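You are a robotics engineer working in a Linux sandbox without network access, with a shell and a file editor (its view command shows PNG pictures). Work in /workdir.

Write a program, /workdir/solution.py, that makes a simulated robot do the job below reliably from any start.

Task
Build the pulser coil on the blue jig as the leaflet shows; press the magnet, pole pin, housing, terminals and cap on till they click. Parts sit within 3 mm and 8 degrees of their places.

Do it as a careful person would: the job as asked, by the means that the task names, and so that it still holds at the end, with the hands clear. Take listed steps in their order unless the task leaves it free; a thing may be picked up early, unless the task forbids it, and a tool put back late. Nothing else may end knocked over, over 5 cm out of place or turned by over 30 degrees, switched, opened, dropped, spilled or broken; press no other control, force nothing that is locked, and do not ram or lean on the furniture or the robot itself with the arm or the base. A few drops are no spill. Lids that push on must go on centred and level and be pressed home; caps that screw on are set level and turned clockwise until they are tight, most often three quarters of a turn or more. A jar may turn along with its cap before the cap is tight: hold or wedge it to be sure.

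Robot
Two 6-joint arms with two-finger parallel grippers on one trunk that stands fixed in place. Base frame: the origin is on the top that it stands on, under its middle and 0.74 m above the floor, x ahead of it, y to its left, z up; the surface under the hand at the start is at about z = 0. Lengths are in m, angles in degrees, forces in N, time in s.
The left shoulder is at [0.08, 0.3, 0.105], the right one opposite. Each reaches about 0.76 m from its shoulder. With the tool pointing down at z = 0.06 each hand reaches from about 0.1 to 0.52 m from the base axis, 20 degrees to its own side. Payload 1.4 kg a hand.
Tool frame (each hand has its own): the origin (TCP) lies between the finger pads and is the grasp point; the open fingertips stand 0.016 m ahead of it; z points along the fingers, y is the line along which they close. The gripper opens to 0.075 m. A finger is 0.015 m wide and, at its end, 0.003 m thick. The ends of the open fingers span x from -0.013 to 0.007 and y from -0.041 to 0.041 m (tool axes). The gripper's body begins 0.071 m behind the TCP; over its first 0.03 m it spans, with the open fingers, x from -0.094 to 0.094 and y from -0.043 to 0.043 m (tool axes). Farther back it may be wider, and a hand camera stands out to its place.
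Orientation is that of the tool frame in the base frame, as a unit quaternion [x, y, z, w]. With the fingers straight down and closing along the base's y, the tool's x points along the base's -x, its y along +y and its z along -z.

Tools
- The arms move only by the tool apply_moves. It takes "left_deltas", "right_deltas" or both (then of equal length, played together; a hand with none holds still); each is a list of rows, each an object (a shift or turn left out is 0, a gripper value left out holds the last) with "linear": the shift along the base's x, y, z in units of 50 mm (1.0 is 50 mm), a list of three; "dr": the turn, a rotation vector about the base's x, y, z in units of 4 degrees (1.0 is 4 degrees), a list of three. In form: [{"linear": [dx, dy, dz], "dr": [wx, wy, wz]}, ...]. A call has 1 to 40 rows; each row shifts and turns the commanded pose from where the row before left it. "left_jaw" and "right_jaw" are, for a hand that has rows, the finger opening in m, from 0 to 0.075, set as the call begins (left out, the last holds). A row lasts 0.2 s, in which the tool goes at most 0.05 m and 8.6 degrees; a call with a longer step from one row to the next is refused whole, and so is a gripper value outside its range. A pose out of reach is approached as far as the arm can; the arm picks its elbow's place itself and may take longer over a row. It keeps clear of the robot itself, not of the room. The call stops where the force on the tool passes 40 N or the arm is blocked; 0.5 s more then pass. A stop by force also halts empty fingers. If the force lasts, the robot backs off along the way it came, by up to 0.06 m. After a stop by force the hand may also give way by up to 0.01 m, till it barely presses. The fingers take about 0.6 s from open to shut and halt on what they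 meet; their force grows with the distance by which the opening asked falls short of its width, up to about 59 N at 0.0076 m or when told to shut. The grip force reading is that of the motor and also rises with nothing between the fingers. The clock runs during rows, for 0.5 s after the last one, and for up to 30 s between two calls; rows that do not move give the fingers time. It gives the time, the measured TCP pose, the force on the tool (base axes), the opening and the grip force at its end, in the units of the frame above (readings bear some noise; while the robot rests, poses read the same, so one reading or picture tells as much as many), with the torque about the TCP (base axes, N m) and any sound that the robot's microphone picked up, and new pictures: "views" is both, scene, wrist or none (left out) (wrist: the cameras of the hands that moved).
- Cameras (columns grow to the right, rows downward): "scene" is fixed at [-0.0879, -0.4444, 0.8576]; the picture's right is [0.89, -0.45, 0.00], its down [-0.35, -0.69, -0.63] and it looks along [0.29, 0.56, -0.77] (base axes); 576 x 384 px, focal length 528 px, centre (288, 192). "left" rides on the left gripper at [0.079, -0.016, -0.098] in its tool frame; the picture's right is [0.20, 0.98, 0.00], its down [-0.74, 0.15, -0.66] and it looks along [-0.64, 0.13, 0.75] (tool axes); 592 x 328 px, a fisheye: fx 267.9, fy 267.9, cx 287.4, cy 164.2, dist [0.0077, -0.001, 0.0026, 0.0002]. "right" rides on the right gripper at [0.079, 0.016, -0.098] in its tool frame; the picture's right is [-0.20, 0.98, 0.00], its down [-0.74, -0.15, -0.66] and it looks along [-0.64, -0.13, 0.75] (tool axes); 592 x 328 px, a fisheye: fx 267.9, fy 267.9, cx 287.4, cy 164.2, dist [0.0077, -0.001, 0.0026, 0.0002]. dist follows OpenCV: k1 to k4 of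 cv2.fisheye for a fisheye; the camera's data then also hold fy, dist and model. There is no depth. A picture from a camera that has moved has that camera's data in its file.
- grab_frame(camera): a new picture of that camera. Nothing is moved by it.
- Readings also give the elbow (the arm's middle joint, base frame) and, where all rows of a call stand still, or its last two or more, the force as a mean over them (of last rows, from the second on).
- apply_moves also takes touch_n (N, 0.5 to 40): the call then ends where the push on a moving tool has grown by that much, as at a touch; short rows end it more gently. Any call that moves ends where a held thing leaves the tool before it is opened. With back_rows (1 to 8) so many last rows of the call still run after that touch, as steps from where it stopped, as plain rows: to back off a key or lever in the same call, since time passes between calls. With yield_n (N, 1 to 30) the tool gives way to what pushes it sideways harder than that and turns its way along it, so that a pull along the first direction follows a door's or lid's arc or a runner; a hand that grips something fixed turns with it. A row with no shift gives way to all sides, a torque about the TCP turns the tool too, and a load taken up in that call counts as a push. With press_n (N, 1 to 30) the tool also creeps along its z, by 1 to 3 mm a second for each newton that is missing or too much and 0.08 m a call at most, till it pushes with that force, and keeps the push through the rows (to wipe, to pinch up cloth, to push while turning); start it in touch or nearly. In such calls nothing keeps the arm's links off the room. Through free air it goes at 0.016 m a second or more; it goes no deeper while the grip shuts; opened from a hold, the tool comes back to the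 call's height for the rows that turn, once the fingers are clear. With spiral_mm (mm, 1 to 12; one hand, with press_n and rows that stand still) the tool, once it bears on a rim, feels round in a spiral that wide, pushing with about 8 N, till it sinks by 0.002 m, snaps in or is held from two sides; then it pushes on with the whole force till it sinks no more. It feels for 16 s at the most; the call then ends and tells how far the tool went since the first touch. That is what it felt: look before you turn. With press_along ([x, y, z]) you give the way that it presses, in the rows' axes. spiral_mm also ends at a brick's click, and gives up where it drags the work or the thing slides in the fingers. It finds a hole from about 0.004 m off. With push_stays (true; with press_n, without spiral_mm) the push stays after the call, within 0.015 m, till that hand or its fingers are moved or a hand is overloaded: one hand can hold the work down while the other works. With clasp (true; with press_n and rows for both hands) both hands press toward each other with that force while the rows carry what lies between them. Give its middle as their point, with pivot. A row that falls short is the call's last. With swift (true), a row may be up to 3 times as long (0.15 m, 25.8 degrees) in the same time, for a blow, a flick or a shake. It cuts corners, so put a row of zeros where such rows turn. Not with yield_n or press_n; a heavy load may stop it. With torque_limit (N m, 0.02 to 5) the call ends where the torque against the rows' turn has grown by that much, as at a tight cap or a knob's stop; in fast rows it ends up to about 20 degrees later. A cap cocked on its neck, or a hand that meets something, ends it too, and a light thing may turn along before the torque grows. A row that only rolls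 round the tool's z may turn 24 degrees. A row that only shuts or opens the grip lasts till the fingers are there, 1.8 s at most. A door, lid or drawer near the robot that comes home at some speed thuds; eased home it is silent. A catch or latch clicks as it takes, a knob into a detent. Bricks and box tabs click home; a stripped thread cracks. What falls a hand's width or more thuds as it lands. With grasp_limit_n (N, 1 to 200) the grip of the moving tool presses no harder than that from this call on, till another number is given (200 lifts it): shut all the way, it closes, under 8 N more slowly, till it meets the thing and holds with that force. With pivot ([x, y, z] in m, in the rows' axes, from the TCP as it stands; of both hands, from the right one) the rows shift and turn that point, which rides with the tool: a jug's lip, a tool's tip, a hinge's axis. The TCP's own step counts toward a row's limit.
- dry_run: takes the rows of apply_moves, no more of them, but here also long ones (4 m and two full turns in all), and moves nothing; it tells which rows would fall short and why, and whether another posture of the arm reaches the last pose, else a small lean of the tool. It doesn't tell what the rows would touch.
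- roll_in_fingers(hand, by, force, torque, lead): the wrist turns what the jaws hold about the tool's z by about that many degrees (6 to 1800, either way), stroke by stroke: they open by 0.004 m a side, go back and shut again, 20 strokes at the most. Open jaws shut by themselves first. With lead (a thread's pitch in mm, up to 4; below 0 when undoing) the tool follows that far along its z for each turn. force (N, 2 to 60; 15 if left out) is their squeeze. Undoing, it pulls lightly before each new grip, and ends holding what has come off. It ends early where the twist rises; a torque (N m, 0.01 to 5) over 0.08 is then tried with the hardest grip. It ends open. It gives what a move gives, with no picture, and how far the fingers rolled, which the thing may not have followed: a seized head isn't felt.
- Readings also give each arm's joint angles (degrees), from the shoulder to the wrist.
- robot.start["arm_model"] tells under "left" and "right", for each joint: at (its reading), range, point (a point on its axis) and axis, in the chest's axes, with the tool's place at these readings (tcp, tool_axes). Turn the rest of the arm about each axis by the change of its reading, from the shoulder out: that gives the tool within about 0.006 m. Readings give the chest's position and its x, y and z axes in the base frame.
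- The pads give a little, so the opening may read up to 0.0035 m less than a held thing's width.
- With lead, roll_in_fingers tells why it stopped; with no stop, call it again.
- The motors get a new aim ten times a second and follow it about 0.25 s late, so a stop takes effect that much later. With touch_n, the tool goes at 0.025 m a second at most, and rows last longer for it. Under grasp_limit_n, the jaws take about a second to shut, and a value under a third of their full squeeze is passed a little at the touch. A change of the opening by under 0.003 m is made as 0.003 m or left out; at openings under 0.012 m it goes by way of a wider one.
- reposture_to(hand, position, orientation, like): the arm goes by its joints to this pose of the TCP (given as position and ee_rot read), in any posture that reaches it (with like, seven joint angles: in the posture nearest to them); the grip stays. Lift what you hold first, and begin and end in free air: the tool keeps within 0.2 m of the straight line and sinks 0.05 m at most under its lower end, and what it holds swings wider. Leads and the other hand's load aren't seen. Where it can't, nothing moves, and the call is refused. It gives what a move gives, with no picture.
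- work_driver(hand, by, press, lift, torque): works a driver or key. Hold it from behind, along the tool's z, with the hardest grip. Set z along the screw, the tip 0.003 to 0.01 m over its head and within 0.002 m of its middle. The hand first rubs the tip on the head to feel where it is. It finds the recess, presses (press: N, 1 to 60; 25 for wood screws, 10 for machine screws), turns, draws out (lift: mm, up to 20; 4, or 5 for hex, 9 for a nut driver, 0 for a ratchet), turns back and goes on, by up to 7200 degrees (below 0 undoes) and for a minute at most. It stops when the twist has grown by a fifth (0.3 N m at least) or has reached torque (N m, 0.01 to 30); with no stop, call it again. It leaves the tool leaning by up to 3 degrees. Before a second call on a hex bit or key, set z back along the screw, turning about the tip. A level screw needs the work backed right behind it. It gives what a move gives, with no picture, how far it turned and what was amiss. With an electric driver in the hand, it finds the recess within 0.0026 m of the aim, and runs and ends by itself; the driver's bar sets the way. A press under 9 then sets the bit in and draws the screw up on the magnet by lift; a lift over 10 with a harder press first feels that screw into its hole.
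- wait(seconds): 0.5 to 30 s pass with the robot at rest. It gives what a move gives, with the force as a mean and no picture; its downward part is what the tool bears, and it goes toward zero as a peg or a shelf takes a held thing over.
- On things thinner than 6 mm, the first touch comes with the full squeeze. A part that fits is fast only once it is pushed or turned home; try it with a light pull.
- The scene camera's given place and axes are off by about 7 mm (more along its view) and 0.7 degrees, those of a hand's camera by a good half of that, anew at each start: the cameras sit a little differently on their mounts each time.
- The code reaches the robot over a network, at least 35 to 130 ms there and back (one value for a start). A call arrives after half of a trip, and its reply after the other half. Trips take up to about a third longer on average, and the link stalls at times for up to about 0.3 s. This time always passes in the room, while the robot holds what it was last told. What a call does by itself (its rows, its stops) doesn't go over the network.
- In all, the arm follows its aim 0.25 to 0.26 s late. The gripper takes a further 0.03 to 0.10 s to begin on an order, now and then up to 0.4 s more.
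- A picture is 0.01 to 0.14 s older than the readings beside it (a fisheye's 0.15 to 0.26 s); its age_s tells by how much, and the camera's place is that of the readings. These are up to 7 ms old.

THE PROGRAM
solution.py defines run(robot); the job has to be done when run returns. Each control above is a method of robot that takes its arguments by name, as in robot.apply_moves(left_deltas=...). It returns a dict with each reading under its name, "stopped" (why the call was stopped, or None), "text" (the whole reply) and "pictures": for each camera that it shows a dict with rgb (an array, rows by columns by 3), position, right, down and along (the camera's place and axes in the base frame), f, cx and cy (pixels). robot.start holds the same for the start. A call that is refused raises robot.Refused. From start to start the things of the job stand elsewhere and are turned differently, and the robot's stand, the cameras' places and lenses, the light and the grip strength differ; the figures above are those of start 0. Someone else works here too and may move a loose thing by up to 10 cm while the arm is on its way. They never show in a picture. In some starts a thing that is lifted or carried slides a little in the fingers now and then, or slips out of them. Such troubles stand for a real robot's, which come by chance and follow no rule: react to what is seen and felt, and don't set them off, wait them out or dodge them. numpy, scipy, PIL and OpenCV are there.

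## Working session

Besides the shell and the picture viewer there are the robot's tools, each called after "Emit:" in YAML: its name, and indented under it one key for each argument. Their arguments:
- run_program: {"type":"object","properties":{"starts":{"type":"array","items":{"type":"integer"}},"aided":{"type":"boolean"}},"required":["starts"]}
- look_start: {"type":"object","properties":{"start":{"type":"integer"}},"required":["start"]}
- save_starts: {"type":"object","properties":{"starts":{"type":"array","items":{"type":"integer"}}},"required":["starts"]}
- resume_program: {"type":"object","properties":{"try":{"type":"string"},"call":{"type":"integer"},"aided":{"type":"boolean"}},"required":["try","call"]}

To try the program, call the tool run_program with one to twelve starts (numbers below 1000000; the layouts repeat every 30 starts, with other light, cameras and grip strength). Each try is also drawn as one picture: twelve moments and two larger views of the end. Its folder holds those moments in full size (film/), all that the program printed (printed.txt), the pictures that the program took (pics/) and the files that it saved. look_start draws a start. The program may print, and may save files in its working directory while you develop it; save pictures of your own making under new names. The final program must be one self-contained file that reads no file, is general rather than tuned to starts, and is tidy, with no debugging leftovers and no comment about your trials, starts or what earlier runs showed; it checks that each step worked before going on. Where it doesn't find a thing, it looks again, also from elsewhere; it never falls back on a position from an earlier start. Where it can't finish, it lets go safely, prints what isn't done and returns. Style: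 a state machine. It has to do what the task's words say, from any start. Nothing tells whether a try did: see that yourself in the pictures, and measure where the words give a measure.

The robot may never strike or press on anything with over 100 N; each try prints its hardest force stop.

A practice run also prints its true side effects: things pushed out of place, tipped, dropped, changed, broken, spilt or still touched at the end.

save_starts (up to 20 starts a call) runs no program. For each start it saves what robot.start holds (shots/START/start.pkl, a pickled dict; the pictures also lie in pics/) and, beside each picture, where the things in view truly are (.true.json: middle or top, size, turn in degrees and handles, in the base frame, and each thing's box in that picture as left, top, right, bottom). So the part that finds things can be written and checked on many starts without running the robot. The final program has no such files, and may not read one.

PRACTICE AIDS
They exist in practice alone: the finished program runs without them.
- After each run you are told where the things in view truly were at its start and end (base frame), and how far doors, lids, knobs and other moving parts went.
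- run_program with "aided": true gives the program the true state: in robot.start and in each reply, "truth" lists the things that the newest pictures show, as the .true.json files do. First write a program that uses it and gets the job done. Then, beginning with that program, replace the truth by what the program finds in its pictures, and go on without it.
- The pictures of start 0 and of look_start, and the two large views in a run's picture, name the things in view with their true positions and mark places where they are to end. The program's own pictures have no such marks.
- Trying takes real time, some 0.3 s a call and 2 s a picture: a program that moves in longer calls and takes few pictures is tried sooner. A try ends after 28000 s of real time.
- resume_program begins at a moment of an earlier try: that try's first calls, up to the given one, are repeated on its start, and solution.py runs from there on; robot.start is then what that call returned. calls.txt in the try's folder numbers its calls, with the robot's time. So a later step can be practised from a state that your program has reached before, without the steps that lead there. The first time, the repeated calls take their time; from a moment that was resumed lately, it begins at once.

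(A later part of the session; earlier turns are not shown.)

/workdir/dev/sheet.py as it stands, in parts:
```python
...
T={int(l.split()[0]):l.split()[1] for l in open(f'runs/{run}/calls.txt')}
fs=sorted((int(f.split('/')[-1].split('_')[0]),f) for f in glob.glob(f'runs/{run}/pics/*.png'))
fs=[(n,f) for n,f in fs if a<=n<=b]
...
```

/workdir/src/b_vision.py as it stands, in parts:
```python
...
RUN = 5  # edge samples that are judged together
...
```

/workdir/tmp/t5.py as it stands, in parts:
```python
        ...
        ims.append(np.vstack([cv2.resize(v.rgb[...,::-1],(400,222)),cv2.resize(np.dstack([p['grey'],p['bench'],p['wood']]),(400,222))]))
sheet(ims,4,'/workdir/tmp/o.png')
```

Emit:
run_program:
  starts: [407277,580442,761908,281985,100577,812804,152904,421980,559115,725416]
  aided: false

```text
start 407277: the program ran to its end; ended at 715 s after 451 calls; force stops 0; side effects: none; picture: runs/041_start407277/film.png
truly, at the start (base frame, m): coil bracket middle [0.444, -0.03, 0.006], turned 93.0 degrees; wound bobbin middle [0.214, 0.102, 0.007], turned -164.0 degrees; round magnet middle [0.443, 0.065, 0.005], turned -136.0 degrees; pole pin middle [0.44, 0.292, 0.013], turned 104.0 degrees; coil housing middle [0.249, -0.04, 0.015], turned -120.0 degrees; green terminal middle [0.229, -0.103, 0.022], turned 124.0 degrees; green terminal middle [0.486, 0.1, 0.013], turned 180.0 degrees; red pole cap middle [0.231, -0.17, 0.015], turned 95.0 degrees; yellow plug middle [0.401, 0.332, 0.007], turned -90.0 degrees; yellow plug middle [0.401, 0.388, 0.007], turned -90.0 degrees; long parts board middle [0.35, 0.18, 0.005], turned -90.0 degrees; yellow lead middle [0.285, 0.36, 0.003]; white plug middle [0.401, 0.452, 0.007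], turned -90.0 degrees; short parts board middle [0.264, -0.179, 0.009], turned -112.0 degrees; white plug middle [0.401, 0.508, 0.007], turned -90.0 degrees; white lead middle [0.285, 0.48, 0.003]
truly, at the end (base frame, m): coil bracket middle [0.34, 0.01, 0.022], turned 90.0 degrees; pole pin middle [0.34, 0.01, 0.046], turned 59.0 degrees; coil housing middle [0.34, 0.01, 0.038], turned -90.0 degrees; green terminal middle [0.34, 0.026, 0.059], turned -176.0 degrees; green terminal middle [0.34, -0.005, 0.059], turned -166.0 degrees; red pole cap middle [0.34, 0.01, 0.06], turned 148.0 degrees; yellow lead middle [0.285, 0.36, 0.003]; yellow plug middle [0.401, 0.332, 0.007], turned -90.0 degrees; yellow plug middle [0.401, 0.388, 0.007], turned -90.0 degrees; white lead middle [0.285, 0.48, 0.003]; white plug middle [0.401, 0.452, 0.007], turned -90.0 degrees; short parts board middle [0.264, -0.179, 0.009], turned -112.0 degrees; long parts board middle [0.35, 0.18, 0.005], turned -90.0 degrees; wiring chart middle [0.64, 0.6, 0.18], turned -90.0 degrees
The coil is built.

start 580442: the program ran to its end; ended at 750 s after 491 calls; force stops 0; side effects: none; picture: runs/041_start580442/film.png
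truly, at the start (base frame, m): coil bracket middle [0.432, 0.03, 0.006], turned -14.0 degrees; wound bobbin middle [0.488, 0.097, 0.007], turned 101.0 degrees; round magnet middle [0.398, 0.213, 0.005], turned -139.0 degrees; pole pin middle [0.324, 0.175, 0.022], turned 158.0 degrees; coil housing middle [0.212, -0.026, 0.015], turned -96.0 degrees; green terminal middle [0.219, -0.091, 0.013], turned 110.0 degrees; green terminal middle [0.269, -0.106, 0.013], turned 97.0 degrees; red pole cap middle [0.527, -0.313, 0.006], turned 83.0 degrees; yellow plug middle [0.401, 0.282, 0.007], turned -90.0 degrees; yellow plug middle [0.401, 0.338, 0.007], turned -90.0 degrees; white plug middle [0.401, 0.402, 0.007], turned -90.0 degrees; short parts board middle [0.34, -0.21, 0.009], turned -90.0 degrees; yellow lead middle [0.285, 0.31, 0.003]; white plug middle [0.401, 0.458, 0.007], turned -90.0 degrees; white lead middle [0.285, 0.43, 0.003]; long parts board middle [0.271, 0.118, 0.005], turned -88.0 degrees
truly, at the end (base frame, m): coil bracket middle [0.34, -0.04, 0.022], turned -90.0 degrees; wound bobbin middle [0.34, -0.039, 0.043], turned -166.0 degrees; pole pin middle [0.34, -0.04, 0.046], turned 160.0 degrees; coil housing middle [0.34, -0.04, 0.038], turned -89.0 degrees; green terminal middle [0.341, -0.055, 0.059], turned 139.0 degrees; green terminal middle [0.34, -0.024, 0.059], turned 144.0 degrees; red pole cap middle [0.34, -0.04, 0.06], turned -117.0 degrees; yellow lead middle [0.285, 0.31, 0.003]; white lead middle [0.285, 0.43, 0.003]; yellow plug middle [0.401, 0.338, 0.007], turned -90.0 degrees; white plug middle [0.401, 0.402, 0.007], turned -90.0 degrees; yellow plug middle [0.401, 0.282, 0.007], turned -90.0 degrees; short parts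 board middle [0.34, -0.21, 0.009], turned -90.0 degrees; white plug middle [0.401, 0.458, 0.007], turned -90.0 degrees; green plug middle [0.401, 0.52, 0.006], turned -90.0 degrees; long parts board middle [0.271, 0.118, 0.005], turned -88.0 degrees
The coil is built.

start 761908: the program ran to its end; ended at 975 s after 629 calls; force stops 0; side effects: none; picture: runs/041_start761908/film.png
truly, at the start (base frame, m): coil bracket middle [0.295, 0.084, 0.015], turned -91.0 degrees; wound bobbin middle [0.222, 0.092, 0.016], turned -8.0 degrees; round magnet middle [0.319, 0.243, 0.005], turned 35.0 degrees; pole pin middle [0.413, 0.04, 0.005], turned 73.0 degrees; coil housing middle [0.419, -0.214, 0.015], turned 89.0 degrees; green terminal middle [0.385, -0.323, 0.013], turned 157.0 degrees; green terminal middle [0.359, -0.122, 0.013], turned 47.0 degrees; red pole cap middle [0.29, -0.309, 0.006], turned 129.0 degrees; yellow plug middle [0.351, 0.282, 0.007], turned -90.0 degrees; yellow plug middle [0.351, 0.338, 0.007], turned -90.0 degrees; white plug middle [0.351, 0.402, 0.007], turned -90.0 degrees; short parts board middle [0.29, -0.21, 0.009], turned -90.0 degrees; yellow lead middle [0.235, 0.31, 0.003]; white plug middle [0.351, 0.458, 0.007], turned -90.0 degrees; long parts board middle [0.299, 0.118, 0.005], turned -97.0 degrees; white lead middle [0.235, 0.43, 0.003]
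truly, at the end (base frame, m): coil bracket middle [0.29, -0.04, 0.022], turned -90.0 degrees; wound bobbin middle [0.289, -0.04, 0.043], turned -26.0 degrees; round magnet middle [0.29, -0.04, 0.028], turned 2.0 degrees; pole pin middle [0.29, -0.04, 0.046], turned 57.0 degrees; coil housing middle [0.29, -0.04, 0.038], turned 90.0 degrees; green terminal middle [0.29, -0.024, 0.059], turned -72.0 degrees; green terminal middle [0.29, -0.055, 0.059], turned 58.0 degrees; red pole cap middle [0.29, -0.04, 0.06], turned -139.0 degrees; yellow lead middle [0.235, 0.31, 0.003]; yellow plug middle [0.351, 0.338, 0.007], turned -90.0 degrees; yellow plug middle [0.351, 0.282, 0.007], turned -90.0 degrees; short parts board middle [0.29, -0.21, 0.009], turned -90.0 degrees; long parts board middle [0.299, 0.118, 0.005], turned -97.0 degrees; wiring chart middle [0.59, 0.55, 0.18], turned -90.0 degrees; coil leaflet middle [0.574, -0.028, 0.133], turned -91.0 degrees
terminal: the right arm was stopped
terminal: the right arm was stopped
The coil is built.

start 281985: the program ran to its end; ended at 925 s after 732 calls; force stops 0; side effects: none; picture: runs/041_start281985/film.png
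truly, at the start (base frame, m): coil bracket middle [0.302, 0.242, 0.015], turned -167.0 degrees; wound bobbin middle [0.062, -0.064, 0.007], turned 172.0 degrees; round magnet middle [0.049, 0.088, 0.005], turned -138.0 degrees; pole pin middle [0.085, 0.136, 0.013], turned 128.0 degrees; coil housing middle [0.354, 0.096, 0.02], turned 131.0 degrees; green terminal middle [0.381, -0.036, 0.013], turned 22.0 degrees; green terminal middle [0.363, -0.133, 0.013], turned 36.0 degrees; red pole cap middle [0.298, 0.092, 0.006], turned 165.0 degrees; yellow plug middle [0.301, 0.332, 0.007], turned -90.0 degrees; yellow plug middle [0.301, 0.388, 0.007], turned -90.0 degrees; white plug middle [0.301, 0.452, 0.007], turned -90.0 degrees; long parts board middle [0.25, 0.18, 0.005], turned -90.0 degrees; short parts board middle [0.24, -0.16, 0.009], turned -90.0 degrees; yellow lead middle [0.185, 0.36, 0.003]; white plug middle [0.301, 0.508, 0.007], turned -90.0 degrees; white lead middle [0.185, 0.48, 0.003]
truly, at the end (base frame, m): coil bracket middle [0.24, 0.01, 0.022], turned 90.0 degrees; coil housing middle [0.24, 0.01, 0.038], turned 89.0 degrees; green terminal middle [0.24, -0.006, 0.059], turned 19.0 degrees; green terminal middle [0.24, 0.025, 0.059], turned 120.0 degrees; red pole cap middle [0.24, 0.01, 0.06], turned 128.0 degrees; yellow plug middle [0.301, 0.332, 0.007], turned -90.0 degrees; yellow plug middle [0.301, 0.388, 0.007], turned -90.0 degrees; yellow lead middle [0.185, 0.36, 0.003]; white lead middle [0.185, 0.48, 0.003]; white plug middle [0.301, 0.508, 0.007], turned -90.0 degrees; long parts board middle [0.25, 0.18, 0.005], turned -90.0 degrees; short parts board middle [0.24, -0.16, 0.009], turned -90.0 degrees; wiring chart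 middle [0.54, 0.6, 0.18], turned -90.0 degrees; coil leaflet middle [0.51, 0.007, 0.133], turned -91.0 degrees
terminal: the right arm was stopped
The coil is built.

start 100577: the program ran to its end; ended at 967 s after 572 calls; force stops 0; side effects: none; picture: runs/041_start100577/film.png
truly, at the start (base frame, m): coil bracket middle [0.166, 0.108, 0.006], turned 116.0 degrees; wound bobbin middle [0.368, 0.29, 0.007], turned 105.0 degrees; round magnet middle [0.178, 0.021, 0.005], turned 75.0 degrees; pole pin middle [0.421, 0.237, 0.005], turned -47.0 degrees; coil housing middle [0.405, -0.288, 0.015], turned 137.0 degrees; green terminal middle [0.311, 0.09, 0.022], turned -80.0 degrees; green terminal middle [0.242, -0.188, 0.013], turned 162.0 degrees; red pole cap middle [0.244, 0.033, 0.006], turned 137.0 degrees; yellow plug middle [0.401, 0.332, 0.007], turned -90.0 degrees; yellow plug middle [0.401, 0.388, 0.007], turned -90.0 degrees; yellow lead middle [0.285, 0.36, 0.003]; short parts board middle [0.34, -0.16, 0.009], turned -90.0 degrees; white plug middle [0.401, 0.452, 0.007], turned -90.0 degrees; long parts board middle [0.331, 0.151, 0.005], turned -93.0 degrees; white plug middle [0.401, 0.508, 0.007], turned -90.0 degrees; white lead middle [0.285, 0.48, 0.003]
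truly, at the end (base frame, m): coil bracket middle [0.34, 0.01, 0.022], turned 90.0 degrees; coil housing middle [0.34, 0.01, 0.038], turned 90.0 degrees; red pole cap middle [0.34, 0.01, 0.06], turned 159.0 degrees; yellow lead middle [0.285, 0.36, 0.003]; white lead middle [0.285, 0.48, 0.003]; yellow plug middle [0.401, 0.332, 0.007], turned -90.0 degrees; yellow plug middle [0.401, 0.388, 0.007], turned -90.0 degrees; white plug middle [0.401, 0.452, 0.007], turned -90.0 degrees; short parts board middle [0.34, -0.16, 0.009], turned -90.0 degrees; white plug middle [0.401, 0.508, 0.007], turned -90.0 degrees; long parts board middle [0.331, 0.151, 0.005], turned -93.0 degrees; coil leaflet middle [0.583, -0.037, 0.133], turned -90.0 degrees; wiring chart middle [0.64, 0.6, 0.18], turned -90.0 degrees
pole pin: it isn't in sight
The coil is built.

start 812804: the program ran to its end; ended at 911 s after 587 calls; force stops 0; side effects: none; picture: runs/041_start812804/film.png
truly, at the start (base frame, m): coil bracket middle [0.387, -0.137, 0.006], turned -124.0 degrees; wound bobbin middle [0.177, 0.064, 0.007], turned -155.0 degrees; round magnet middle [0.421, 0.029, 0.005], turned 94.0 degrees; pole pin middle [0.351, 0.172, 0.022], turned -131.0 degrees; coil housing middle [0.408, 0.079, 0.015], turned -21.0 degrees; green terminal middle [0.368, 0.068, 0.005], turned 103.0 degrees; green terminal middle [0.37, 0.086, 0.005], turned 131.0 degrees; red pole cap middle [0.216, -0.118, 0.015], turned 140.0 degrees; yellow plug middle [0.401, 0.332, 0.007], turned -90.0 degrees; yellow plug middle [0.401, 0.388, 0.007], turned -90.0 degrees; yellow lead middle [0.285, 0.36, 0.003]; long parts board middle [0.327, 0.173, 0.005], turned -86.0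 degrees; white plug middle [0.401, 0.452, 0.007], turned -90.0 degrees; white plug middle [0.401, 0.508, 0.007], turned -90.0 degrees; white lead middle [0.285, 0.48, 0.003]; green plug middle [0.401, 0.57, 0.006], turned -90.0 degrees
truly, at the end (base frame, m): coil bracket middle [0.34, 0.01, 0.022], turned -90.0 degrees; coil housing middle [0.34, 0.01, 0.038], turned 90.0 degrees; green terminal middle [0.34, -0.005, 0.059], turned -82.0 degrees; green terminal middle [0.34, 0.026, 0.059], turned -147.0 degrees; red pole cap middle [0.34, 0.01, 0.06], turned -177.0 degrees; yellow lead middle [0.285, 0.36, 0.003]; yellow plug middle [0.401, 0.332, 0.007], turned -90.0 degrees; yellow plug middle [0.401, 0.388, 0.007], turned -90.0 degrees; white lead middle [0.285, 0.48, 0.003]; white plug middle [0.401, 0.452, 0.007], turned -90.0 degrees; long parts board middle [0.327, 0.173, 0.005], turned -86.0 degrees; white plug middle [0.401, 0.508, 0.007], turned -90.0 degrees; green plug middle [0.401, 0.57, 0.006], turned -90.0 degrees; short parts board middle [0.229, -0.088, 0.009], turned -69.0 degrees; wiring chart middle [0.64, 0.6, 0.18], turned -90.0 degrees
The coil is built.

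start 152904: the program ran to its end; ended at 782 s after 500 calls; force stops 0; side effects: none; picture: runs/041_start152904/film.png
truly, at the start (base frame, m): coil bracket middle [0.279, 0.143, 0.015], turned 18.0 degrees; wound bobbin middle [0.484, 0.264, 0.007], turned 85.0 degrees; round magnet middle [0.453, 0.033, 0.005], turned -78.0 degrees; pole pin middle [0.203, 0.224, 0.013], turned -116.0 degrees; coil housing middle [0.179, 0.015, 0.015], turned 130.0 degrees; green terminal middle [0.469, 0.116, 0.013], turned -33.0 degrees; green terminal middle [0.427, 0.073, 0.013], turned -178.0 degrees; red pole cap middle [0.482, -0.041, 0.006], turned 67.0 degrees; yellow plug middle [0.401, 0.332, 0.007], turned -90.0 degrees; yellow plug middle [0.401, 0.388, 0.007], turned -90.0 degrees; long parts board middle [0.35, 0.18, 0.005], turned -90.0 degrees; yellow lead middle [0.285, 0.36, 0.003]; short parts board middle [0.34, -0.16, 0.009], turned -90.0 degrees; white plug middle [0.401, 0.452, 0.007], turned -90.0 degrees; white plug middle [0.401, 0.508, 0.007], turned -90.0 degrees; white lead middle [0.285, 0.48, 0.003]
truly, at the end (base frame, m): coil bracket middle [0.34, 0.01, 0.022], turned -90.0 degrees; pole pin middle [0.34, 0.01, 0.046], turned -146.0 degrees; coil housing middle [0.34, 0.01, 0.038], turned 90.0 degrees; green terminal middle [0.339, -0.005, 0.059], turned -49.0 degrees; green terminal middle [0.34, 0.026, 0.059], turned 121.0 degrees; red pole cap middle [0.34, 0.01, 0.06], turned 81.0 degrees; yellow lead middle [0.285, 0.36, 0.003]; yellow plug middle [0.401, 0.332, 0.007], turned -90.0 degrees; yellow plug middle [0.401, 0.388, 0.007], turned -90.0 degrees; white lead middle [0.285, 0.48, 0.003]; white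 plug middle [0.401, 0.452, 0.007], turned -90.0 degrees; long parts board middle [0.35, 0.18, 0.005], turned -90.0 degrees; white plug middle [0.401, 0.508, 0.007], turned -90.0 degrees; short parts board middle [0.34, -0.16, 0.009], turned -90.0 degrees; wiring chart middle [0.64, 0.6, 0.18], turned -90.0 degrees
The coil is built.

start 421980: the program ran to its end; ended at 744 s after 474 calls; force stops 0; side effects: none; picture: runs/041_start421980/film.png
truly, at the start (base frame, m): coil bracket middle [0.356, 0.044, 0.006], turned 43.0 degrees; wound bobbin middle [0.378, -0.063, 0.007], turned -23.0 degrees; round magnet middle [0.114, 0.117, 0.005], turned -72.0 degrees; pole pin middle [0.078, 0.064, 0.013], turned 85.0 degrees; coil housing middle [0.136, 0.055, 0.015], turned -18.0 degrees; red pole cap middle [0.379, 0.135, 0.006], turned 41.0 degrees; yellow plug middle [0.301, 0.332, 0.007], turned -90.0 degrees; yellow plug middle [0.301, 0.388, 0.007], turned -90.0 degrees; white plug middle [0.301, 0.452, 0.007], turned -90.0 degrees; long parts board middle [0.25, 0.18, 0.005], turned -90.0 degrees; yellow lead middle [0.185, 0.36, 0.003]; white plug middle [0.301, 0.508, 0.007], turned -90.0 degrees; white lead middle [0.185, 0.48, 0.003]; green plug middle [0.301, 0.57, 0.006], turned -90.0 degrees; coil leaflet middle [0.519, 0.01, 0.133], turned -90.0 degrees; short parts board middle [0.144, -0.126, 0.009], turned -104.0 degrees
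truly, at the end (base frame, m): coil bracket middle [0.24, 0.01, 0.022], turned 90.0 degrees; coil housing middle [0.24, 0.01, 0.038], turned -91.0 degrees; green terminal middle [0.24, 0.025, 0.059], turned -152.0 degrees; green terminal middle [0.239, -0.006, 0.059], turned 157.0 degrees; red pole cap middle [0.24, 0.01, 0.06], turned 24.0 degrees; yellow plug middle [0.301, 0.332, 0.007], turned -90.0 degrees; yellow plug middle [0.301, 0.388, 0.007], turned -90.0 degrees; yellow lead middle [0.185, 0.36, 0.003]; white plug middle [0.301, 0.452, 0.007], turned -90.0 degrees; white plug middle [0.301, 0.508, 0.007], turned -90.0 degrees; white lead middle [0.185, 0.48, 0.003]; long parts board middle [0.25, 0.18, 0.005], turned -90.0 degrees; green plug middle [0.301, 0.57, 0.006], turned -90.0 degrees; short parts board middle [0.144, -0.126, 0.009], turned -104.0 degrees; wiring chart middle [0.54, 0.6, 0.18], turned -90.0 degrees; coil leaflet middle [0.519, 0.01, 0.133], turned -90.0 degrees
The coil is built.

start 559115: the program ran to its end; ended at 1672 s after 1018 calls; force stops 0; side effects: none; picture: runs/041_start559115/film.png
truly, at the start (base frame, m): coil bracket middle [0.465, 0.106, 0.006], turned 106.0 degrees; round magnet middle [0.434, 0.12, 0.005], turned -178.0 degrees; pole pin middle [0.436, 0.198, 0.013], turned -163.0 degrees; coil housing middle [0.45, -0.181, 0.015], turned 147.0 degrees; green terminal middle [0.231, -0.273, 0.013], turned 120.0 degrees; green terminal middle [0.241, -0.335, 0.013], turned -28.0 degrees; red pole cap middle [0.437, -0.069, 0.006], turned 12.0 degrees; yellow plug middle [0.401, 0.288, 0.007], turned -90.0 degrees; white plug middle [0.401, 0.352, 0.007], turned -90.0 degrees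; yellow plug middle [0.401, 0.232, 0.007], turned -90.0 degrees; short parts board middle [0.352, -0.262, 0.009], turned -92.0 degrees; white plug middle [0.401, 0.408, 0.007], turned -90.0 degrees; yellow lead middle [0.285, 0.26, 0.003]; white lead middle [0.285, 0.38, 0.003]; green plug middle [0.401, 0.47, 0.006], turned -90.0 degrees; coil leaflet middle [0.589, -0.173, 0.133], turned -90.0 degrees
truly, at the end (base frame, m): coil bracket middle [0.34, -0.09, 0.022], turned 90.0 degrees; wound bobbin middle [0.34, -0.09, 0.043], turned 4.0 degrees; round magnet middle [0.34, -0.09, 0.028], turned 135.0 degrees; pole pin middle [0.34, -0.09, 0.046], turned 80.0 degrees; coil housing middle [0.34, -0.09, 0.038], turned 89.0 degrees; green terminal middle [0.339, -0.105, 0.059], turned -166.0 degrees; green terminal middle [0.34, -0.074, 0.059], turned 76.0 degrees; red pole cap middle [0.34, -0.09, 0.06], turned -5.0 degrees; white lead middle [0.285, 0.38, 0.003]; yellow lead middle [0.285, 0.26, 0.003]; white plug middle [0.401, 0.352, 0.007], turned -90.0 degrees; short parts board middle [0.352, -0.262, 0.009], turned -92.0 degrees; yellow plug middle [0.401, 0.288, 0.007], turned -90.0 degrees; white plug middle [0.401, 0.408, 0.007], turned -90.0 degrees; yellow plug middle [0.401, 0.232, 0.007], turned -90.0 degrees; green plug middle [0.401, 0.47, 0.006], turned -90.0 degrees
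pole pin: it doesn't click
pole pin: the left arm was stopped
pole pin: it doesn't click
pole pin: it doesn't click
The coil is built.

start 725416: the program ran to its end; ended at 771 s after 486 calls; force stops 0; side effects: none; picture: runs/041_start725416/film.png
truly, at the start (base frame, m): coil bracket middle [0.18, 0.177, 0.015], turned 158.0 degrees; wound bobbin middle [0.188, -0.003, 0.007], turned -19.0 degrees; round magnet middle [0.342, -0.06, 0.005], turned -123.0 degrees; pole pin middle [0.421, 0.002, 0.013], turned 41.0 degrees; coil housing middle [0.289, -0.28, 0.015], turned 44.0 degrees; green terminal middle [0.236, 0.046, 0.013], turned 3.0 degrees; green terminal middle [0.357, 0.023, 0.013], turned 12.0 degrees; red pole cap middle [0.35, 0.056, 0.006], turned 150.0 degrees; yellow plug middle [0.351, 0.332, 0.007], turned -90.0 degrees; yellow plug middle [0.351, 0.388, 0.007], turned -90.0 degrees; white plug middle [0.351, 0.452, 0.007], turned -90.0 degrees; yellow lead middle [0.235, 0.36, 0.003]; long parts board middle [0.275, 0.166, 0.005], turned -76.0 degrees; short parts board middle [0.29, -0.16, 0.009], turned -90.0 degrees; white plug middle [0.351, 0.508, 0.007], turned -90.0 degrees; white lead middle [0.235, 0.48, 0.003]
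truly, at the end (base frame, m): coil bracket middle [0.29, 0.01, 0.022], turned 90.0 degrees; coil housing middle [0.29, 0.01, 0.038], turned 90.0 degrees; green terminal middle [0.29, -0.006, 0.059], turned 3.0 degrees; green terminal middle [0.29, 0.025, 0.059], turned -34.0 degrees; red pole cap middle [0.29, 0.01, 0.06], turned 94.0 degrees; yellow lead middle [0.235, 0.36, 0.003]; yellow plug middle [0.351, 0.332, 0.007], turned -90.0 degrees; short parts board middle [0.29, -0.16, 0.009], turned -90.0 degrees; long parts board middle [0.275, 0.166, 0.005], turned -76.0 degrees; wiring chart middle [0.59, 0.6, 0.18], turned -90.0 degrees; coil leaflet middle [0.554, -0.025, 0.133], turned -92.0 degrees
The coil is built.
```

```bash
cd /workdir; for s in 407277 580442 761908 281985 100577 812804 152904 421980 559115 725416; do echo "$s snaps $(grep -c snap runs/041_start$s/calls.txt) pops $(grep -c pop runs/041_start$s/calls.txt) thud $(grep -c thud runs/041_start$s/calls.txt)"; done; head -c 600 runs/041_start761908/calls.txt; for s in 761908 281985 559115; do echo == $s; grep -i "stopped\|left the" runs/041_start$s/calls.txt | grep -vi "touch" | cut -c1-220 | head -8; done; ls runs/041_start100577 runs/041_start100577/film; ls runs/041_start100577/pics | tail -4
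```

```text
407277 snaps 0 pops 0 thud 0
580442 snaps 0 pops 0 thud 0
761908 snaps 0 pops 0 thud 0
281985 snaps 0 pops 0 thud 0
100577 snaps 0 pops 0 thud 0
812804 snaps 0 pops 0 thud 0
152904 snaps 0 pops 0 thud 0
421980 snaps 0 pops 0 thud 0
559115 snaps 0 pops 0 thud 0
725416 snaps 0 pops 0 thud 0
1 0.6 s dry_run
2 2.4 s apply_moves
3 2.5 s dry_run
4 5.4 s apply_moves
5 5.5 s grab_frame
6 6.4 s dry_run
7 8.6 s apply_moves
8 8.7 s grab_frame
9 9.0 s dry_run
10 11.1 s apply_moves
11 11.2 s grab_frame
12 11.6 s dry_run
13 14.6 s apply_moves
14 14.7 s grab_frame
15 15.1 s dry_run
16 18.9 s apply_moves
17 19.1 s dry_run
18 23.0 s apply_moves
19 23.1 s grab_frame
20 24.0 s dry_run
21 26.2 s apply_moves
22 26.3 s grab_frame
23 26.7 s dry_run
24 28.5 s apply_moves
25 28.6 s grab_frame
26 29.1 s dry_run
27 32.3 s apply_moves
28 32.4 s grab_frame
29 32.8 s dry_run
30 35.6 s apply_moves
31 35.7 s == 761908
== 281985
== 559115
runs/041_start100577:
calls.txt
film
film.png
pics
printed.txt
solution.py

runs/041_start100577/film:
00_0s.png
01_25s.png
02_48s.png
03_104s.png
04_161s.png
05_223s.png
06_318s.png
07_429s.png
08_538s.png
09_667s.png
10_821s.png
11_967s.png
603_right.json
603_right.png
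614_right.json
614_right.png
```

View /workdir/runs/041_start100577/film.png

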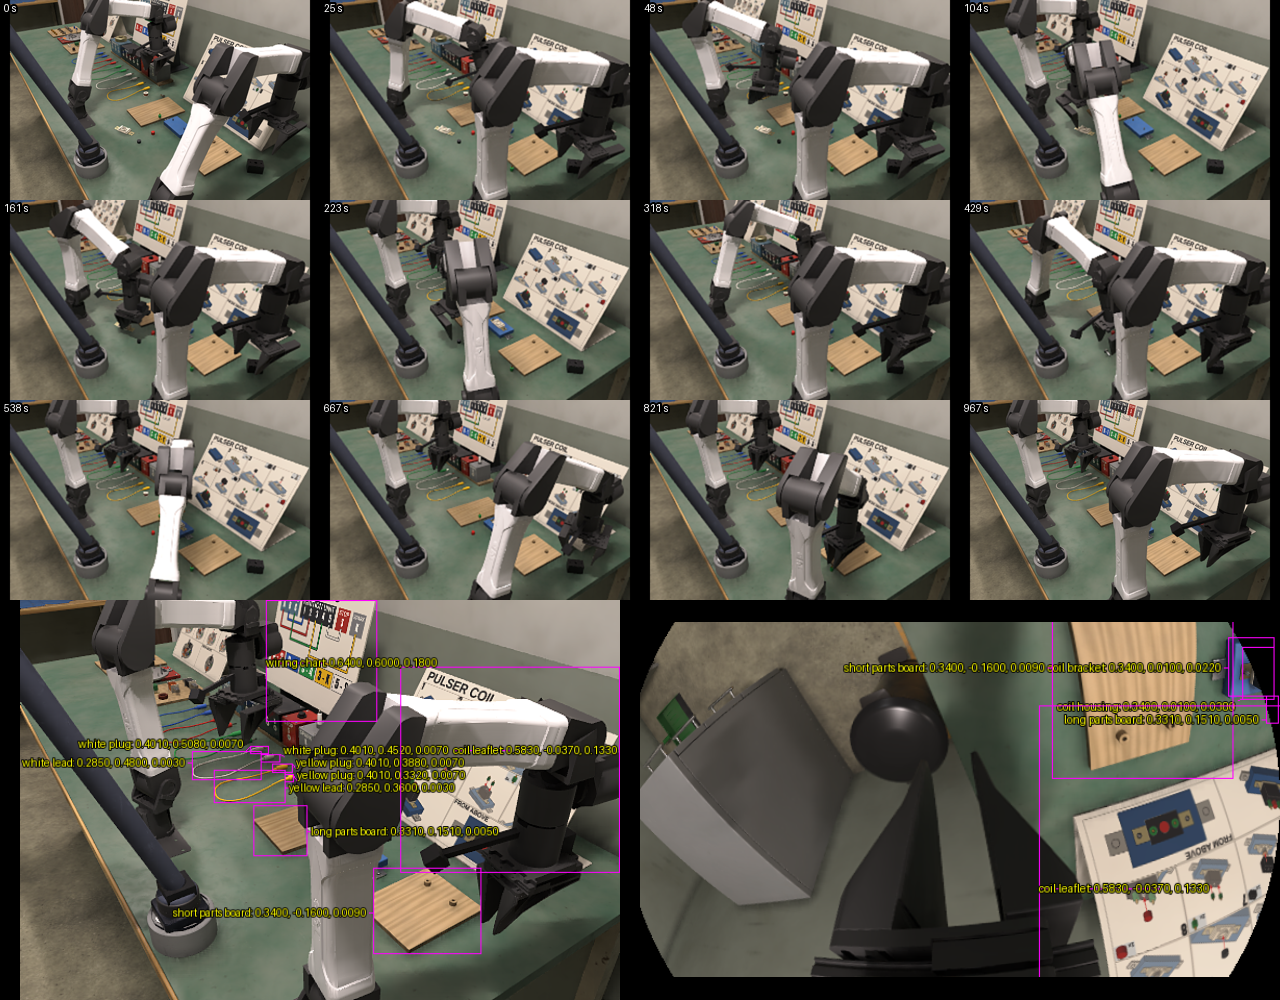

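```bash
cd /workdir && cat > dev/ends.py <<'E'
# ends.py RUN: last wrist picture of each try, cropped on the jig, and one with the bobbin on
import sys,glob,json,cv2,numpy as np
rows=[]
def jig(im):
    b=im[...,0].astype(int)-im[...,2]-np.maximum(0,im[...,1].astype(int)-im[...,0]+25); m=cv2.morphologyEx(np.uint8(b>50),cv2.MORPH_CLOSE,np.ones((15,15),np.uint8))
    n,l,s,c=cv2.connectedComponentsWithStats(m)
    if n<2: return 0,(296,120)
    i=1+s[1:,4].argmax(); return s[i,4],c[i]
def cut(f,txt):
    im=cv2.imread(f); c=jig(im)[1]; im=cv2.getRectSubPix(im,(130,130),(float(c[0]),float(c[1])+22)); im=np.ascontiguousarray(cv2.resize(im,None,fx=2,fy=2,interpolation=cv2.INTER_CUBIC)[::-1,::-1]); cv2.putText(im,txt,(3,14),0,.5,(0,255,255)); return im
for d in sorted(glob.glob(f'/workdir/runs/{sys.argv[1]}_start*')):
    P=sorted(glob.glob(d+'/pics/*.png'),key=lambda f:int(f.split('/')[-1].split('_')[0]))
    rows.append(cut(P[-1],d.split('start')[-1]))
while len(rows)%5: rows.append(rows[0]*0)
cv2.imwrite('/workdir/tmp/o.png',np.vstack([np.hstack(rows[i:i+5]) for i in range(0,len(rows),5)]))
E
python3 dev/ends.py 041; ls runs/041_start761908/pics | grep png | sort -n | tail -62 | tr '\n' ' '; cat dev/sheet.py
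```

```text
200_left.png 206_left.png 228_left.png 231_left.png 239_right.png 243_right.png 267_right.png 270_right.png 273_right.png 279_right.png 283_right.png 299_right.png 304_right.png 309_right.png 315_right.png 321_left.png 324_left.png 332_right.png 338_right.png 354_right.png 358_right.png 364_right.png 380_right.png 383_right.png 386_right.png 391_right.png 396_right.png 407_right.png 410_right.png 416_right.png 438_right.png 441_right.png 444_right.png 449_right.png 455_right.png 479_right.png 482_right.png 487_right.png 493_right.png 507_right.png 511_right.png 523_right.png 526_right.png 529_right.png 534_right.png 539_right.png 561_right.png 564_right.png 569_right.png 572_right.png 588_right.png 594_right.png 600_right.png 610_right.png 623_right.png 627_right.png 630_right.png 635_right.png 639_right.png 653_right.png 659_right.png 672_right.png import glob,re,cv2,numpy as np,sys,json
run=sys.argv[1]; a,b=int(sys.argv[2]),int(sys.argv[3])
T={int(l.split()[0]):l.split()[1] for l in open(f'runs/{run}/calls.txt')}
fs=sorted((int(f.split('/')[-1].split('_')[0]),f) for f in glob.glob(f'runs/{run}/pics/*.png'))
fs=[(n,f) for n,f in fs if a<=n<=b]
print([(n,T.get(n)) for n,f in fs])
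ims=[]
for n,f in fs:
    o=cv2.resize(cv2.imread(f)[::-1,::-1,:][:,60:532],None,fx=.68,fy=.68,interpolation=cv2.INTER_AREA); cv2.putText(o,f.split('/')[-1][:-4],(5,18),0,.6,(0,255,255),2); ims.append(o)
w=5
while len(ims)%w: ims.append(0*ims[0])
cv2.imwrite('tmp/o.png',np.vstack([np.hstack(ims[i:i+w]) for i in range(0,len(ims),w)]))
```

View /workdir/tmp/o.png

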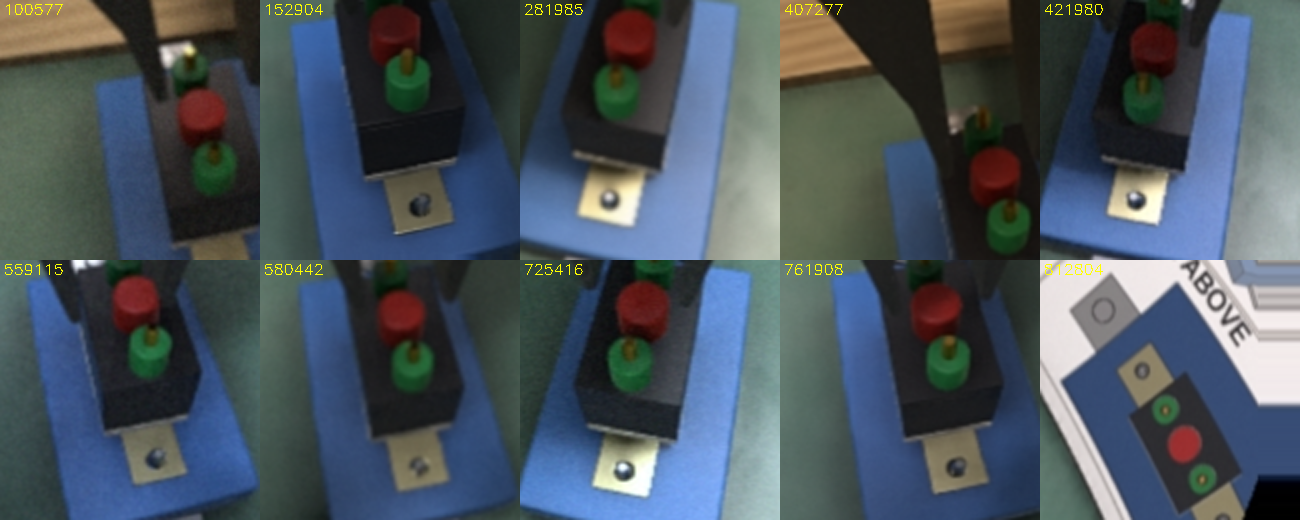

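```bash
cd /workdir; python3 dev/sheet.py 041_start761908 438 575 | cut -c1-300; cp tmp/o.png tmp/o2.png; ls runs/041_start281985/pics | grep png | sort -n | tail -58 | tr '\n' ' '; grep -n "stopped" src/e_arm.py
```

```text
[(438, '718.4'), (441, '720.3'), (444, '725.6'), (449, '731.3'), (455, '736.9'), (479, '778.4'), (482, '781.6'), (487, '790.5'), (493, '797.2'), (507, '813.2'), (511, '819.2'), (523, '833.7'), (526, '835.9'), (529, '839.2'), (534, '844.2'), (539, '849.8'), (561, '881.1'), (564, '885.7'), (569, '892.
139_right.png 145_right.png 161_right.png 166_right.png 174_right.png 184_right.png 187_right.png 192_right.png 215_left.png 221_left.png 237_left.png 242_left.png 249_left.png 255_left.png 258_left.png 262_left.png 468_left.png 475_left.png 485_left.png 491_left.png 506_left.png 509_left.png 512_left.png 518_left.png 523_left.png 533_left.png 535_left.png 545_left.png 560_left.png 565_right.png 569_right.png 574_right.png 579_right.png 601_right.png 604_right.png 609_right.png 613_right.png 629_right.png 634_right.png 639_right.png 649_right.png 658_right.png 669_right.png 672_right.png 675_right.png 680_right.png 685_right.png 700_right.png 706_right.png 712_right.png 725_right.png 730_left.png 733_left.png 738_left.png 744_left.png 756_left.png 762_left.png 775_left.png 49:        self.aim, self.give, self.stopped = self.reading, 0.0, False
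125:            if reply["stopped"] or "out of reach" in reply["text"] or "now the measured" in reply["text"]:
126:                self.aim, self.give, self.stopped = self.reading, 0.0, True
127:                raise Setback(f"the {self.name} arm was stopped")
185:        if self.stopped:
191:                self.stopped = bool(self.link.reply["stopped"])
192:                self.aim = self.reading if self.stopped else aim
```

View /workdir/tmp/o2.png

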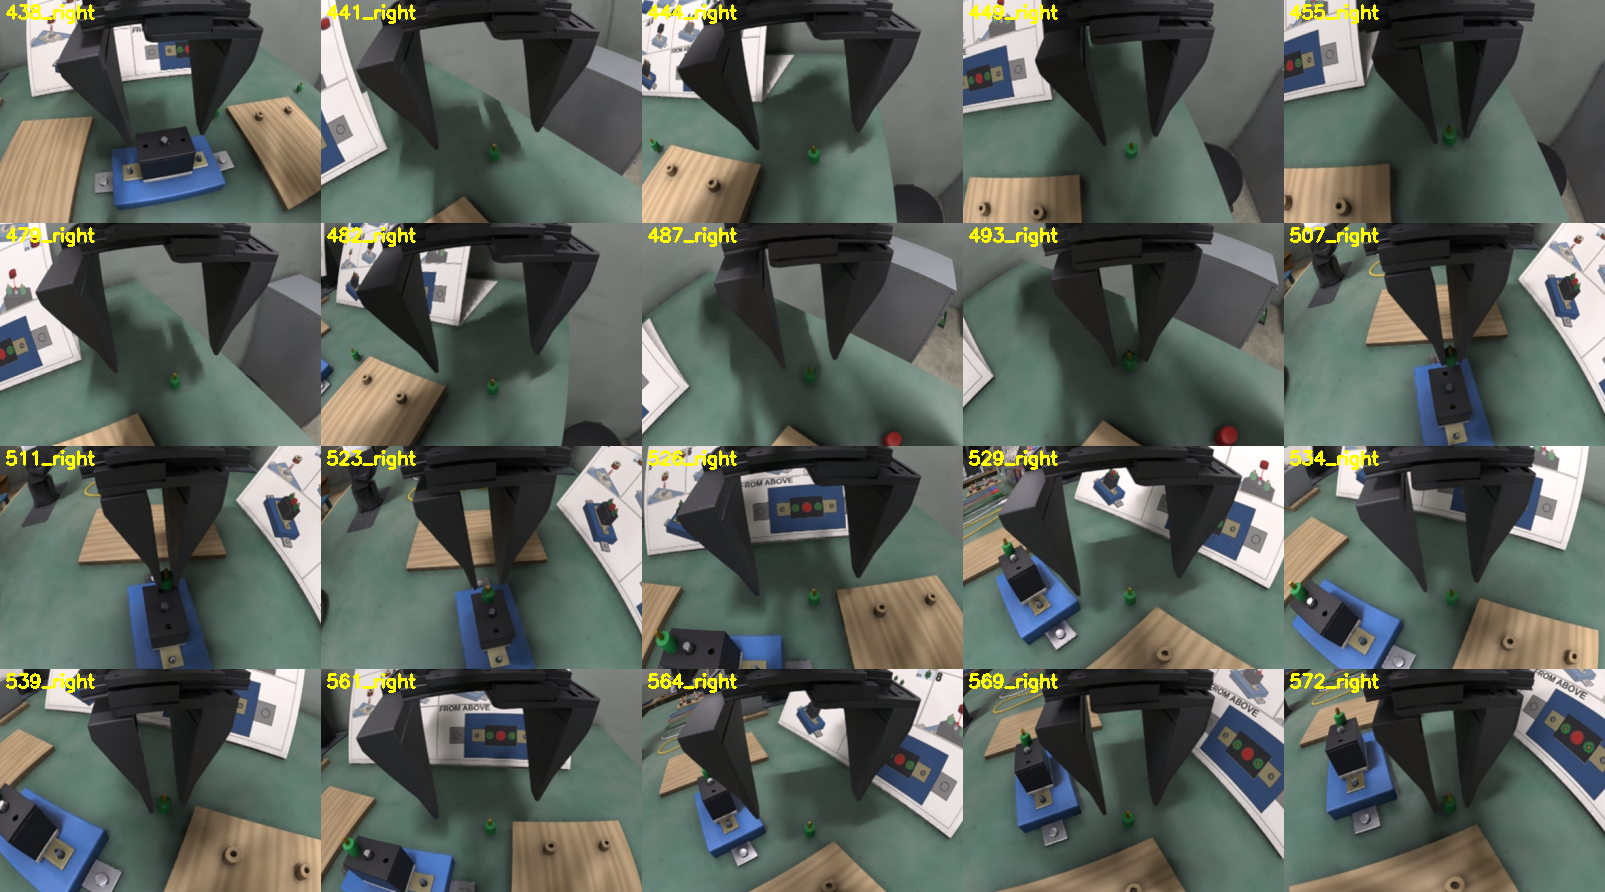

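```bash
cd /workdir && awk '$2>736 && $2<779' runs/041_start761908/calls.txt | tr '\n' ';'; echo; awk '$2>849 && $2<882' runs/041_start761908/calls.txt | tr '\n' ';'; echo; awk '{print $4}' runs/041_start281985/calls.txt | uniq -c | sort -rn | head -3; sed -n 108,135p src/e_arm.py; python3 dev/sheet.py 041_start281985 565 660 | cut -c1-300
```

```text
455 736.9 s apply_moves;456 737.9 s apply_moves;457 739.1 s apply_moves;458 740.3 s apply_moves;459 741.5 s apply_moves;460 743.2 s apply_moves;461 744.2 s apply_moves;462 745.2 s apply_moves;463 747.9 s apply_moves;464 749.4 s apply_moves;465 749.9 s dry_run;466 758.1 s apply_moves;467 758.2 s grab_frame;468 759.9 s apply_moves;469 761.3 s apply_moves;470 762.5 s apply_moves;471 762.6 s grab_frame;472 764.8 s apply_moves;473 766.1 s apply_moves;474 767.7 s apply_moves;475 768.9 s apply_moves;476 770.1 s apply_moves;477 772.7 s apply_moves;478 775.6 s apply_moves;479 778.4 s apply_moves;
539 849.8 s apply_moves;540 850.8 s apply_moves;541 852.0 s apply_moves;542 854.8 s apply_moves;543 856.2 s apply_moves;544 856.5 s dry_run;545 860.2 s apply_moves;546 860.3 s grab_frame;547 861.8 s apply_moves;548 863.0 s apply_moves;549 864.4 s apply_moves;550 865.6 s apply_moves;551 865.7 s grab_frame;552 868.4 s apply_moves;553 869.6 s apply_moves;554 870.6 s apply_moves;555 872.2 s apply_moves;556 873.4 s apply_moves;557 873.5 s grab_frame;558 876.1 s apply_moves;559 877.5 s apply_moves;560 878.9 s apply_moves;561 881.1 s apply_moves;
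    191 dry_run
     14 apply_moves
     13 apply_moves
            step = gap(last, aim)
            count = int(max(norm(step[:3]) / pace, norm(step[3:]) / (8 * DEG))) + 1
            steps += [step / count] * count
            last = aim
        return steps

    def deltas(self, steps):
        return {f"{self.name}_deltas": [{"linear": (s[:3] / 0.05).tolist(), "dr": (s[3:] / (4 * DEG)).tolist()}
                                        for s in steps]}

    def send(self, aims, pace=0.03, rest=0, jaw=None, **options):
        """Lead the motors through these aims."""
        steps = self.rows(aims, pace) + [np.zeros(6)] * rest
        if jaw is not None:
            options[f"{self.name}_jaw"] = float(np.clip(jaw, 0, 0.075))
        for start in range(0, len(steps), 40):
            reply = self.drive("apply_moves", **self.deltas(steps[start:start + 40]), **options)
            if reply["stopped"] or "out of reach" in reply["text"] or "now the measured" in reply["text"]:
                self.aim, self.give, self.stopped = self.reading, 0.0, True
                raise Setback(f"the {self.name} arm was stopped")
        self.aim = [self.aim, *aims][-1]
        self.give = np.interp(self.lag / MM, (3, 8, 45), (0, 0.7, 2.6)) * MM  # of the links, unseen by the motors

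    def drive(self, control, **arguments):
        """The farther the joints go, the less still holds of their play and the links' bend."""
        before, reply = self.reading, self.link.call(control, **arguments)
        joints = self.chain.solve(self.reading, self.value("joint angles")[Chain.MOVING] * DEG)
        moved = gap(before, self.reading)
[(565, '695.5'), (569, '699.3'), (574, '704.7'), (579, '711.1'), (601, '743.1'), (604, '747.2'), (609, '753.7'), (613, '759.6'), (629, '786.0'), (634, '793.7'), (639, '798.4'), (649, '809.7'), (658, '823.4')]
```

```bash
cd /workdir && cat > dev/gapc.py <<'E'
# gapc.py RUN picA picB: calls between two pictures
import sys,glob
r,a,b=sys.argv[1],int(sys.argv[2]),int(sys.argv[3])
C=[l.split() for l in open(f'/workdir/runs/{r}/calls.txt')]; G=[i for i,c in enumerate(C) if c[3]=='grab_frame']
P=sorted({int(f.split('/')[-1].split('_')[0]) for f in glob.glob(f'/workdir/runs/{r}/pics/*.png')}-{0}); M=dict(zip(P,G)); print(len(P),len(G))
print(' '.join(f'{C[i][0]}:{C[i][3][:3]}{float(C[i][1])-float(C[i-1][1]):.1f}' for i in range(M[a],M[b]+1)))
E
python3 dev/gapc.py 041_start761908 455 479; python3 dev/gapc.py 041_start761908 539 561; python3 dev/gapc.py 041_start761908 493 507; python3 dev/gapc.py 041_start281985 579 601; sed -n 1,45p src/e_arm.py; sed -n 136,224p src/e_arm.py
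```

```text
99 99
417:gra0.1 418:app1.3 419:app1.2 420:app1.0 421:app1.0 422:app1.0 423:app1.0 424:app1.6 425:app1.0 426:app1.0 427:app1.0 428:app1.0 429:app1.1 430:app2.6 431:app1.4 432:dry0.5 433:app1.8 434:app1.2 435:app1.4 436:rep0.9 437:app0.8 438:dry0.2 439:app1.6 440:gra0.1
99 99
498:gra0.1 499:app1.2 500:app1.0 501:app1.4 502:app1.0 503:app1.2 504:app1.7 505:app0.9 506:app1.1 507:app1.0 508:app1.0 509:app3.2 510:app1.4 511:dry0.4 512:app1.6 513:app1.2 514:app1.4 515:rep0.9 516:app0.8 517:dry0.2 518:app1.6 519:gra0.1
99 99
454:gra0.1 455:app1.1 456:app1.0 457:app1.2 458:app1.2 459:app1.2 460:app1.7 461:app1.0 462:app1.0 463:app2.7 464:app1.5 465:dry0.5 466:app8.2 467:gra0.1
87 87
540:gra0.2 541:app1.1 542:app1.2 543:app1.2 544:app1.1 545:app1.0 546:app1.6 547:app1.1 548:app1.0 549:app1.0 550:app1.1 551:app2.6 552:app1.5 553:dry0.4 554:app0.6 555:app1.2 556:app1.4 557:rep0.9 558:app0.9 559:dry0.2 560:app2.7 561:gra0.1
# -------------------------------------------------------------------------------- the arms

class Setback(Exception):
    """A step didn't work out."""


class Swing(Enum):
    """How an arm goes round its shoulder."""

    DIRECT = auto()
    TUCKED = auto()  # at a handy length
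    WIDE = auto()  # away from the trunk before the hand turns


class Link:
    """The robot, its latest reply, and how many parts it has heard click home and not pop out."""

    def __init__(self, robot):
        self.robot, self.reply, self.clicks, self.popped = robot, robot.start, 0, False

    def call(self, control, **arguments):
        try:
            reply = getattr(self.robot, control)(**arguments)
        except self.robot.Refused as refusal:
            raise Setback(f"the robot refused: {refusal}") from refusal
        heard = " ".join(line for line in reply["text"].splitlines() if line.startswith("heard"))
        self.clicks += heard.count("snap") - heard.count("pop")
        self.popped |= "pop" in heard
        if control in ("apply_moves", "reposture_to"):
            self.reply = reply
        return reply


class Arm:
    """One arm. Its methods take and give true poses; only aim and reading are the motors' own."""

    PLAY = np.array([0.15, 0.04, 0.04, 0.2, 0.15, 0.15]) * DEG
    HANDY = 0.23  # a distance from the shoulder where the hand is in nobody's way
    STIFFNESS = np.array([80, 80, 80, 10, 10, 10])  # N m for each radian

    def __init__(self, name, link, belief):
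        self.name, self.link, self.belief = name, link, belief
        self.chain = Chain(link.reply["arm_model"][name], np.array(link.reply["chest position"]))
        self.side = np.sign(self.chain.foot[1])
        self.keys = self.offsets, self.play, self.bend = [(name, k) for k in ("offsets", "play", "bend")]
        way = norm(moved[:3]) + 0.15 * norm(moved[3:])
        self.belief.fade(self.play, np.exp(-0.005 - way / 0.06 - np.abs(joints - self.joints) / (1.5 * DEG)))
        self.belief.fade(self.bend, np.exp(-way / 0.5))
        self.joints = joints
        self.fingers.shape = self.finger_shape()
        return reply

    def move(self, goals, **options):
        self.send([self.aim_for(goal) for goal in goals], **options)

    def nudge(self, step, **options):
        self.send([shifted(self.aim, step)], **options)

    def settle(self, goal, within, tries=6):
        """Creep up to a nearby goal against the joints' friction, but not against a hindrance."""
        for _ in range(tries):
            error = gap(self.pose(), goal)
            if norm(error[:3]) < within and norm(error[3:]) < 0.8 * DEG or self.lag > 9 * MM and error[2] < 0:
                return
            self.nudge(error * np.repeat([0.8, 0.5], 3), pace=0.004, rest=1)

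    @property
    def lag(self):
        """How far the motors aim below the tool; it tells how hard the hand bears down."""
        return self.reading[2, 3] - self.aim[2, 3]

    def lower(self, most):
        """Go down, by this much at most, till the hand bears lightly on something or skids off it."""
        lowest = self.reading[2, 3] - most
        while self.reading[2, 3] > lowest:
            before = self.reading
            self.nudge(-UP * (7.5 * MM - min(self.lag, 5.5 * MM)), pace=0.002)
            moved = gap(before, self.reading)
            if -moved[2] < max(0.8 * MM, 0.7 * norm(moved[:2])) and (self.force[2] > 2.2 or self.lag > 10 * MM):
                return True
        return False

    def push(self, joints, point, force):
        """Aim the soft joints beyond these angles, so that the hand presses straight down at point."""
        load = -UP * force
        torques = self.chain.motion(joints)[1] @ np.r_[load, np.cross(point - self.pose()[:3, 3], load)]
        self.send([self.chain.forward(joints + torques / self.STIFFNESS)], pace=0.004, rest=1)

    def set_jaw(self, opening):
        self.send([], rest=3, jaw=opening)

    def lift(self, height):
        """Go straight up. After a stop only a move by the joints tells the motors' aim again."""
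        goal = self.within_reach(shifted(self.pose(), UP * height))
        if self.stopped:
            with suppress(Setback):
                aim = self.aim_for(goal)
                self.drive("reposture_to", hand=self.name, like=self.value("joint angles").tolist(),
                           position=aim[:3, 3].tolist(),
                           orientation=Rotation.from_matrix(aim[:3, :3]).as_quat().tolist())
                self.stopped = bool(self.link.reply["stopped"])
                self.aim = self.reading if self.stopped else aim
        self.move([goal], pace=0.006)

    def route(self, goal, height, swing):
        """Poses that lead straight up, round the shoulder at this height, and down to the goal."""
        def polar(a):
            out = (a[:3, 3] - self.chain.foot)[:2]
            twist = turn_vector(hand_pose(0 * UP, bearing(out))[:3, :3].T @ a[:3, :3])
            return np.r_[bearing(out), norm(out), a[2, 3], twist]

        def cartesian(p):
            position = self.chain.foot + [p[1] * np.cos(p[0]), p[1] * np.sin(p[0]), p[2]]
            return hand_pose(position, p[0]) @ pose(rotation=turn(p[3:]))

        corners = np.repeat([polar(self.pose()), polar(goal)], 3, axis=0)
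        corners[1:5, 2] = np.maximum(corners[1:5, 2], height)
        if swing is Swing.TUCKED:
            corners[2:4, 1] = self.HANDY
        if swing is Swing.WIDE:
            corners[2:4, 0] = np.clip(corners[2:4, 0], -70 * DEG, 70 * DEG)
        poses = []
        for a, b in zip(corners, corners[1:]):
            count = int(np.ceil(norm((b - a) * [0.3, 1, 1, 0.2, 0.2, 0.2]) / 0.026))
            poses += [cartesian(p) for p in np.linspace(a, b, count + 1)[1:]]
        return [self.within_reach(a) for a in poses[:-1]] + [goal]

    def may_follow(self, route):
        """Whether the robot's own check lets the arm go this way, with some room at its end."""
        around = [shifted(route[-1], towards(angle * DEG) * 7 * MM) for angle in (0, 90, 180, 270)]
        aims = [self.aim] + [self.aim_for(a) for a in route[::-len(route) // 36][::-1] + around if self.room(a) > 0]
        reply = self.link.call("dry_run", **self.deltas([gap(a, b) for a, b in zip(aims, aims[1:])]))
        return "would meet" not in reply["text"]
```

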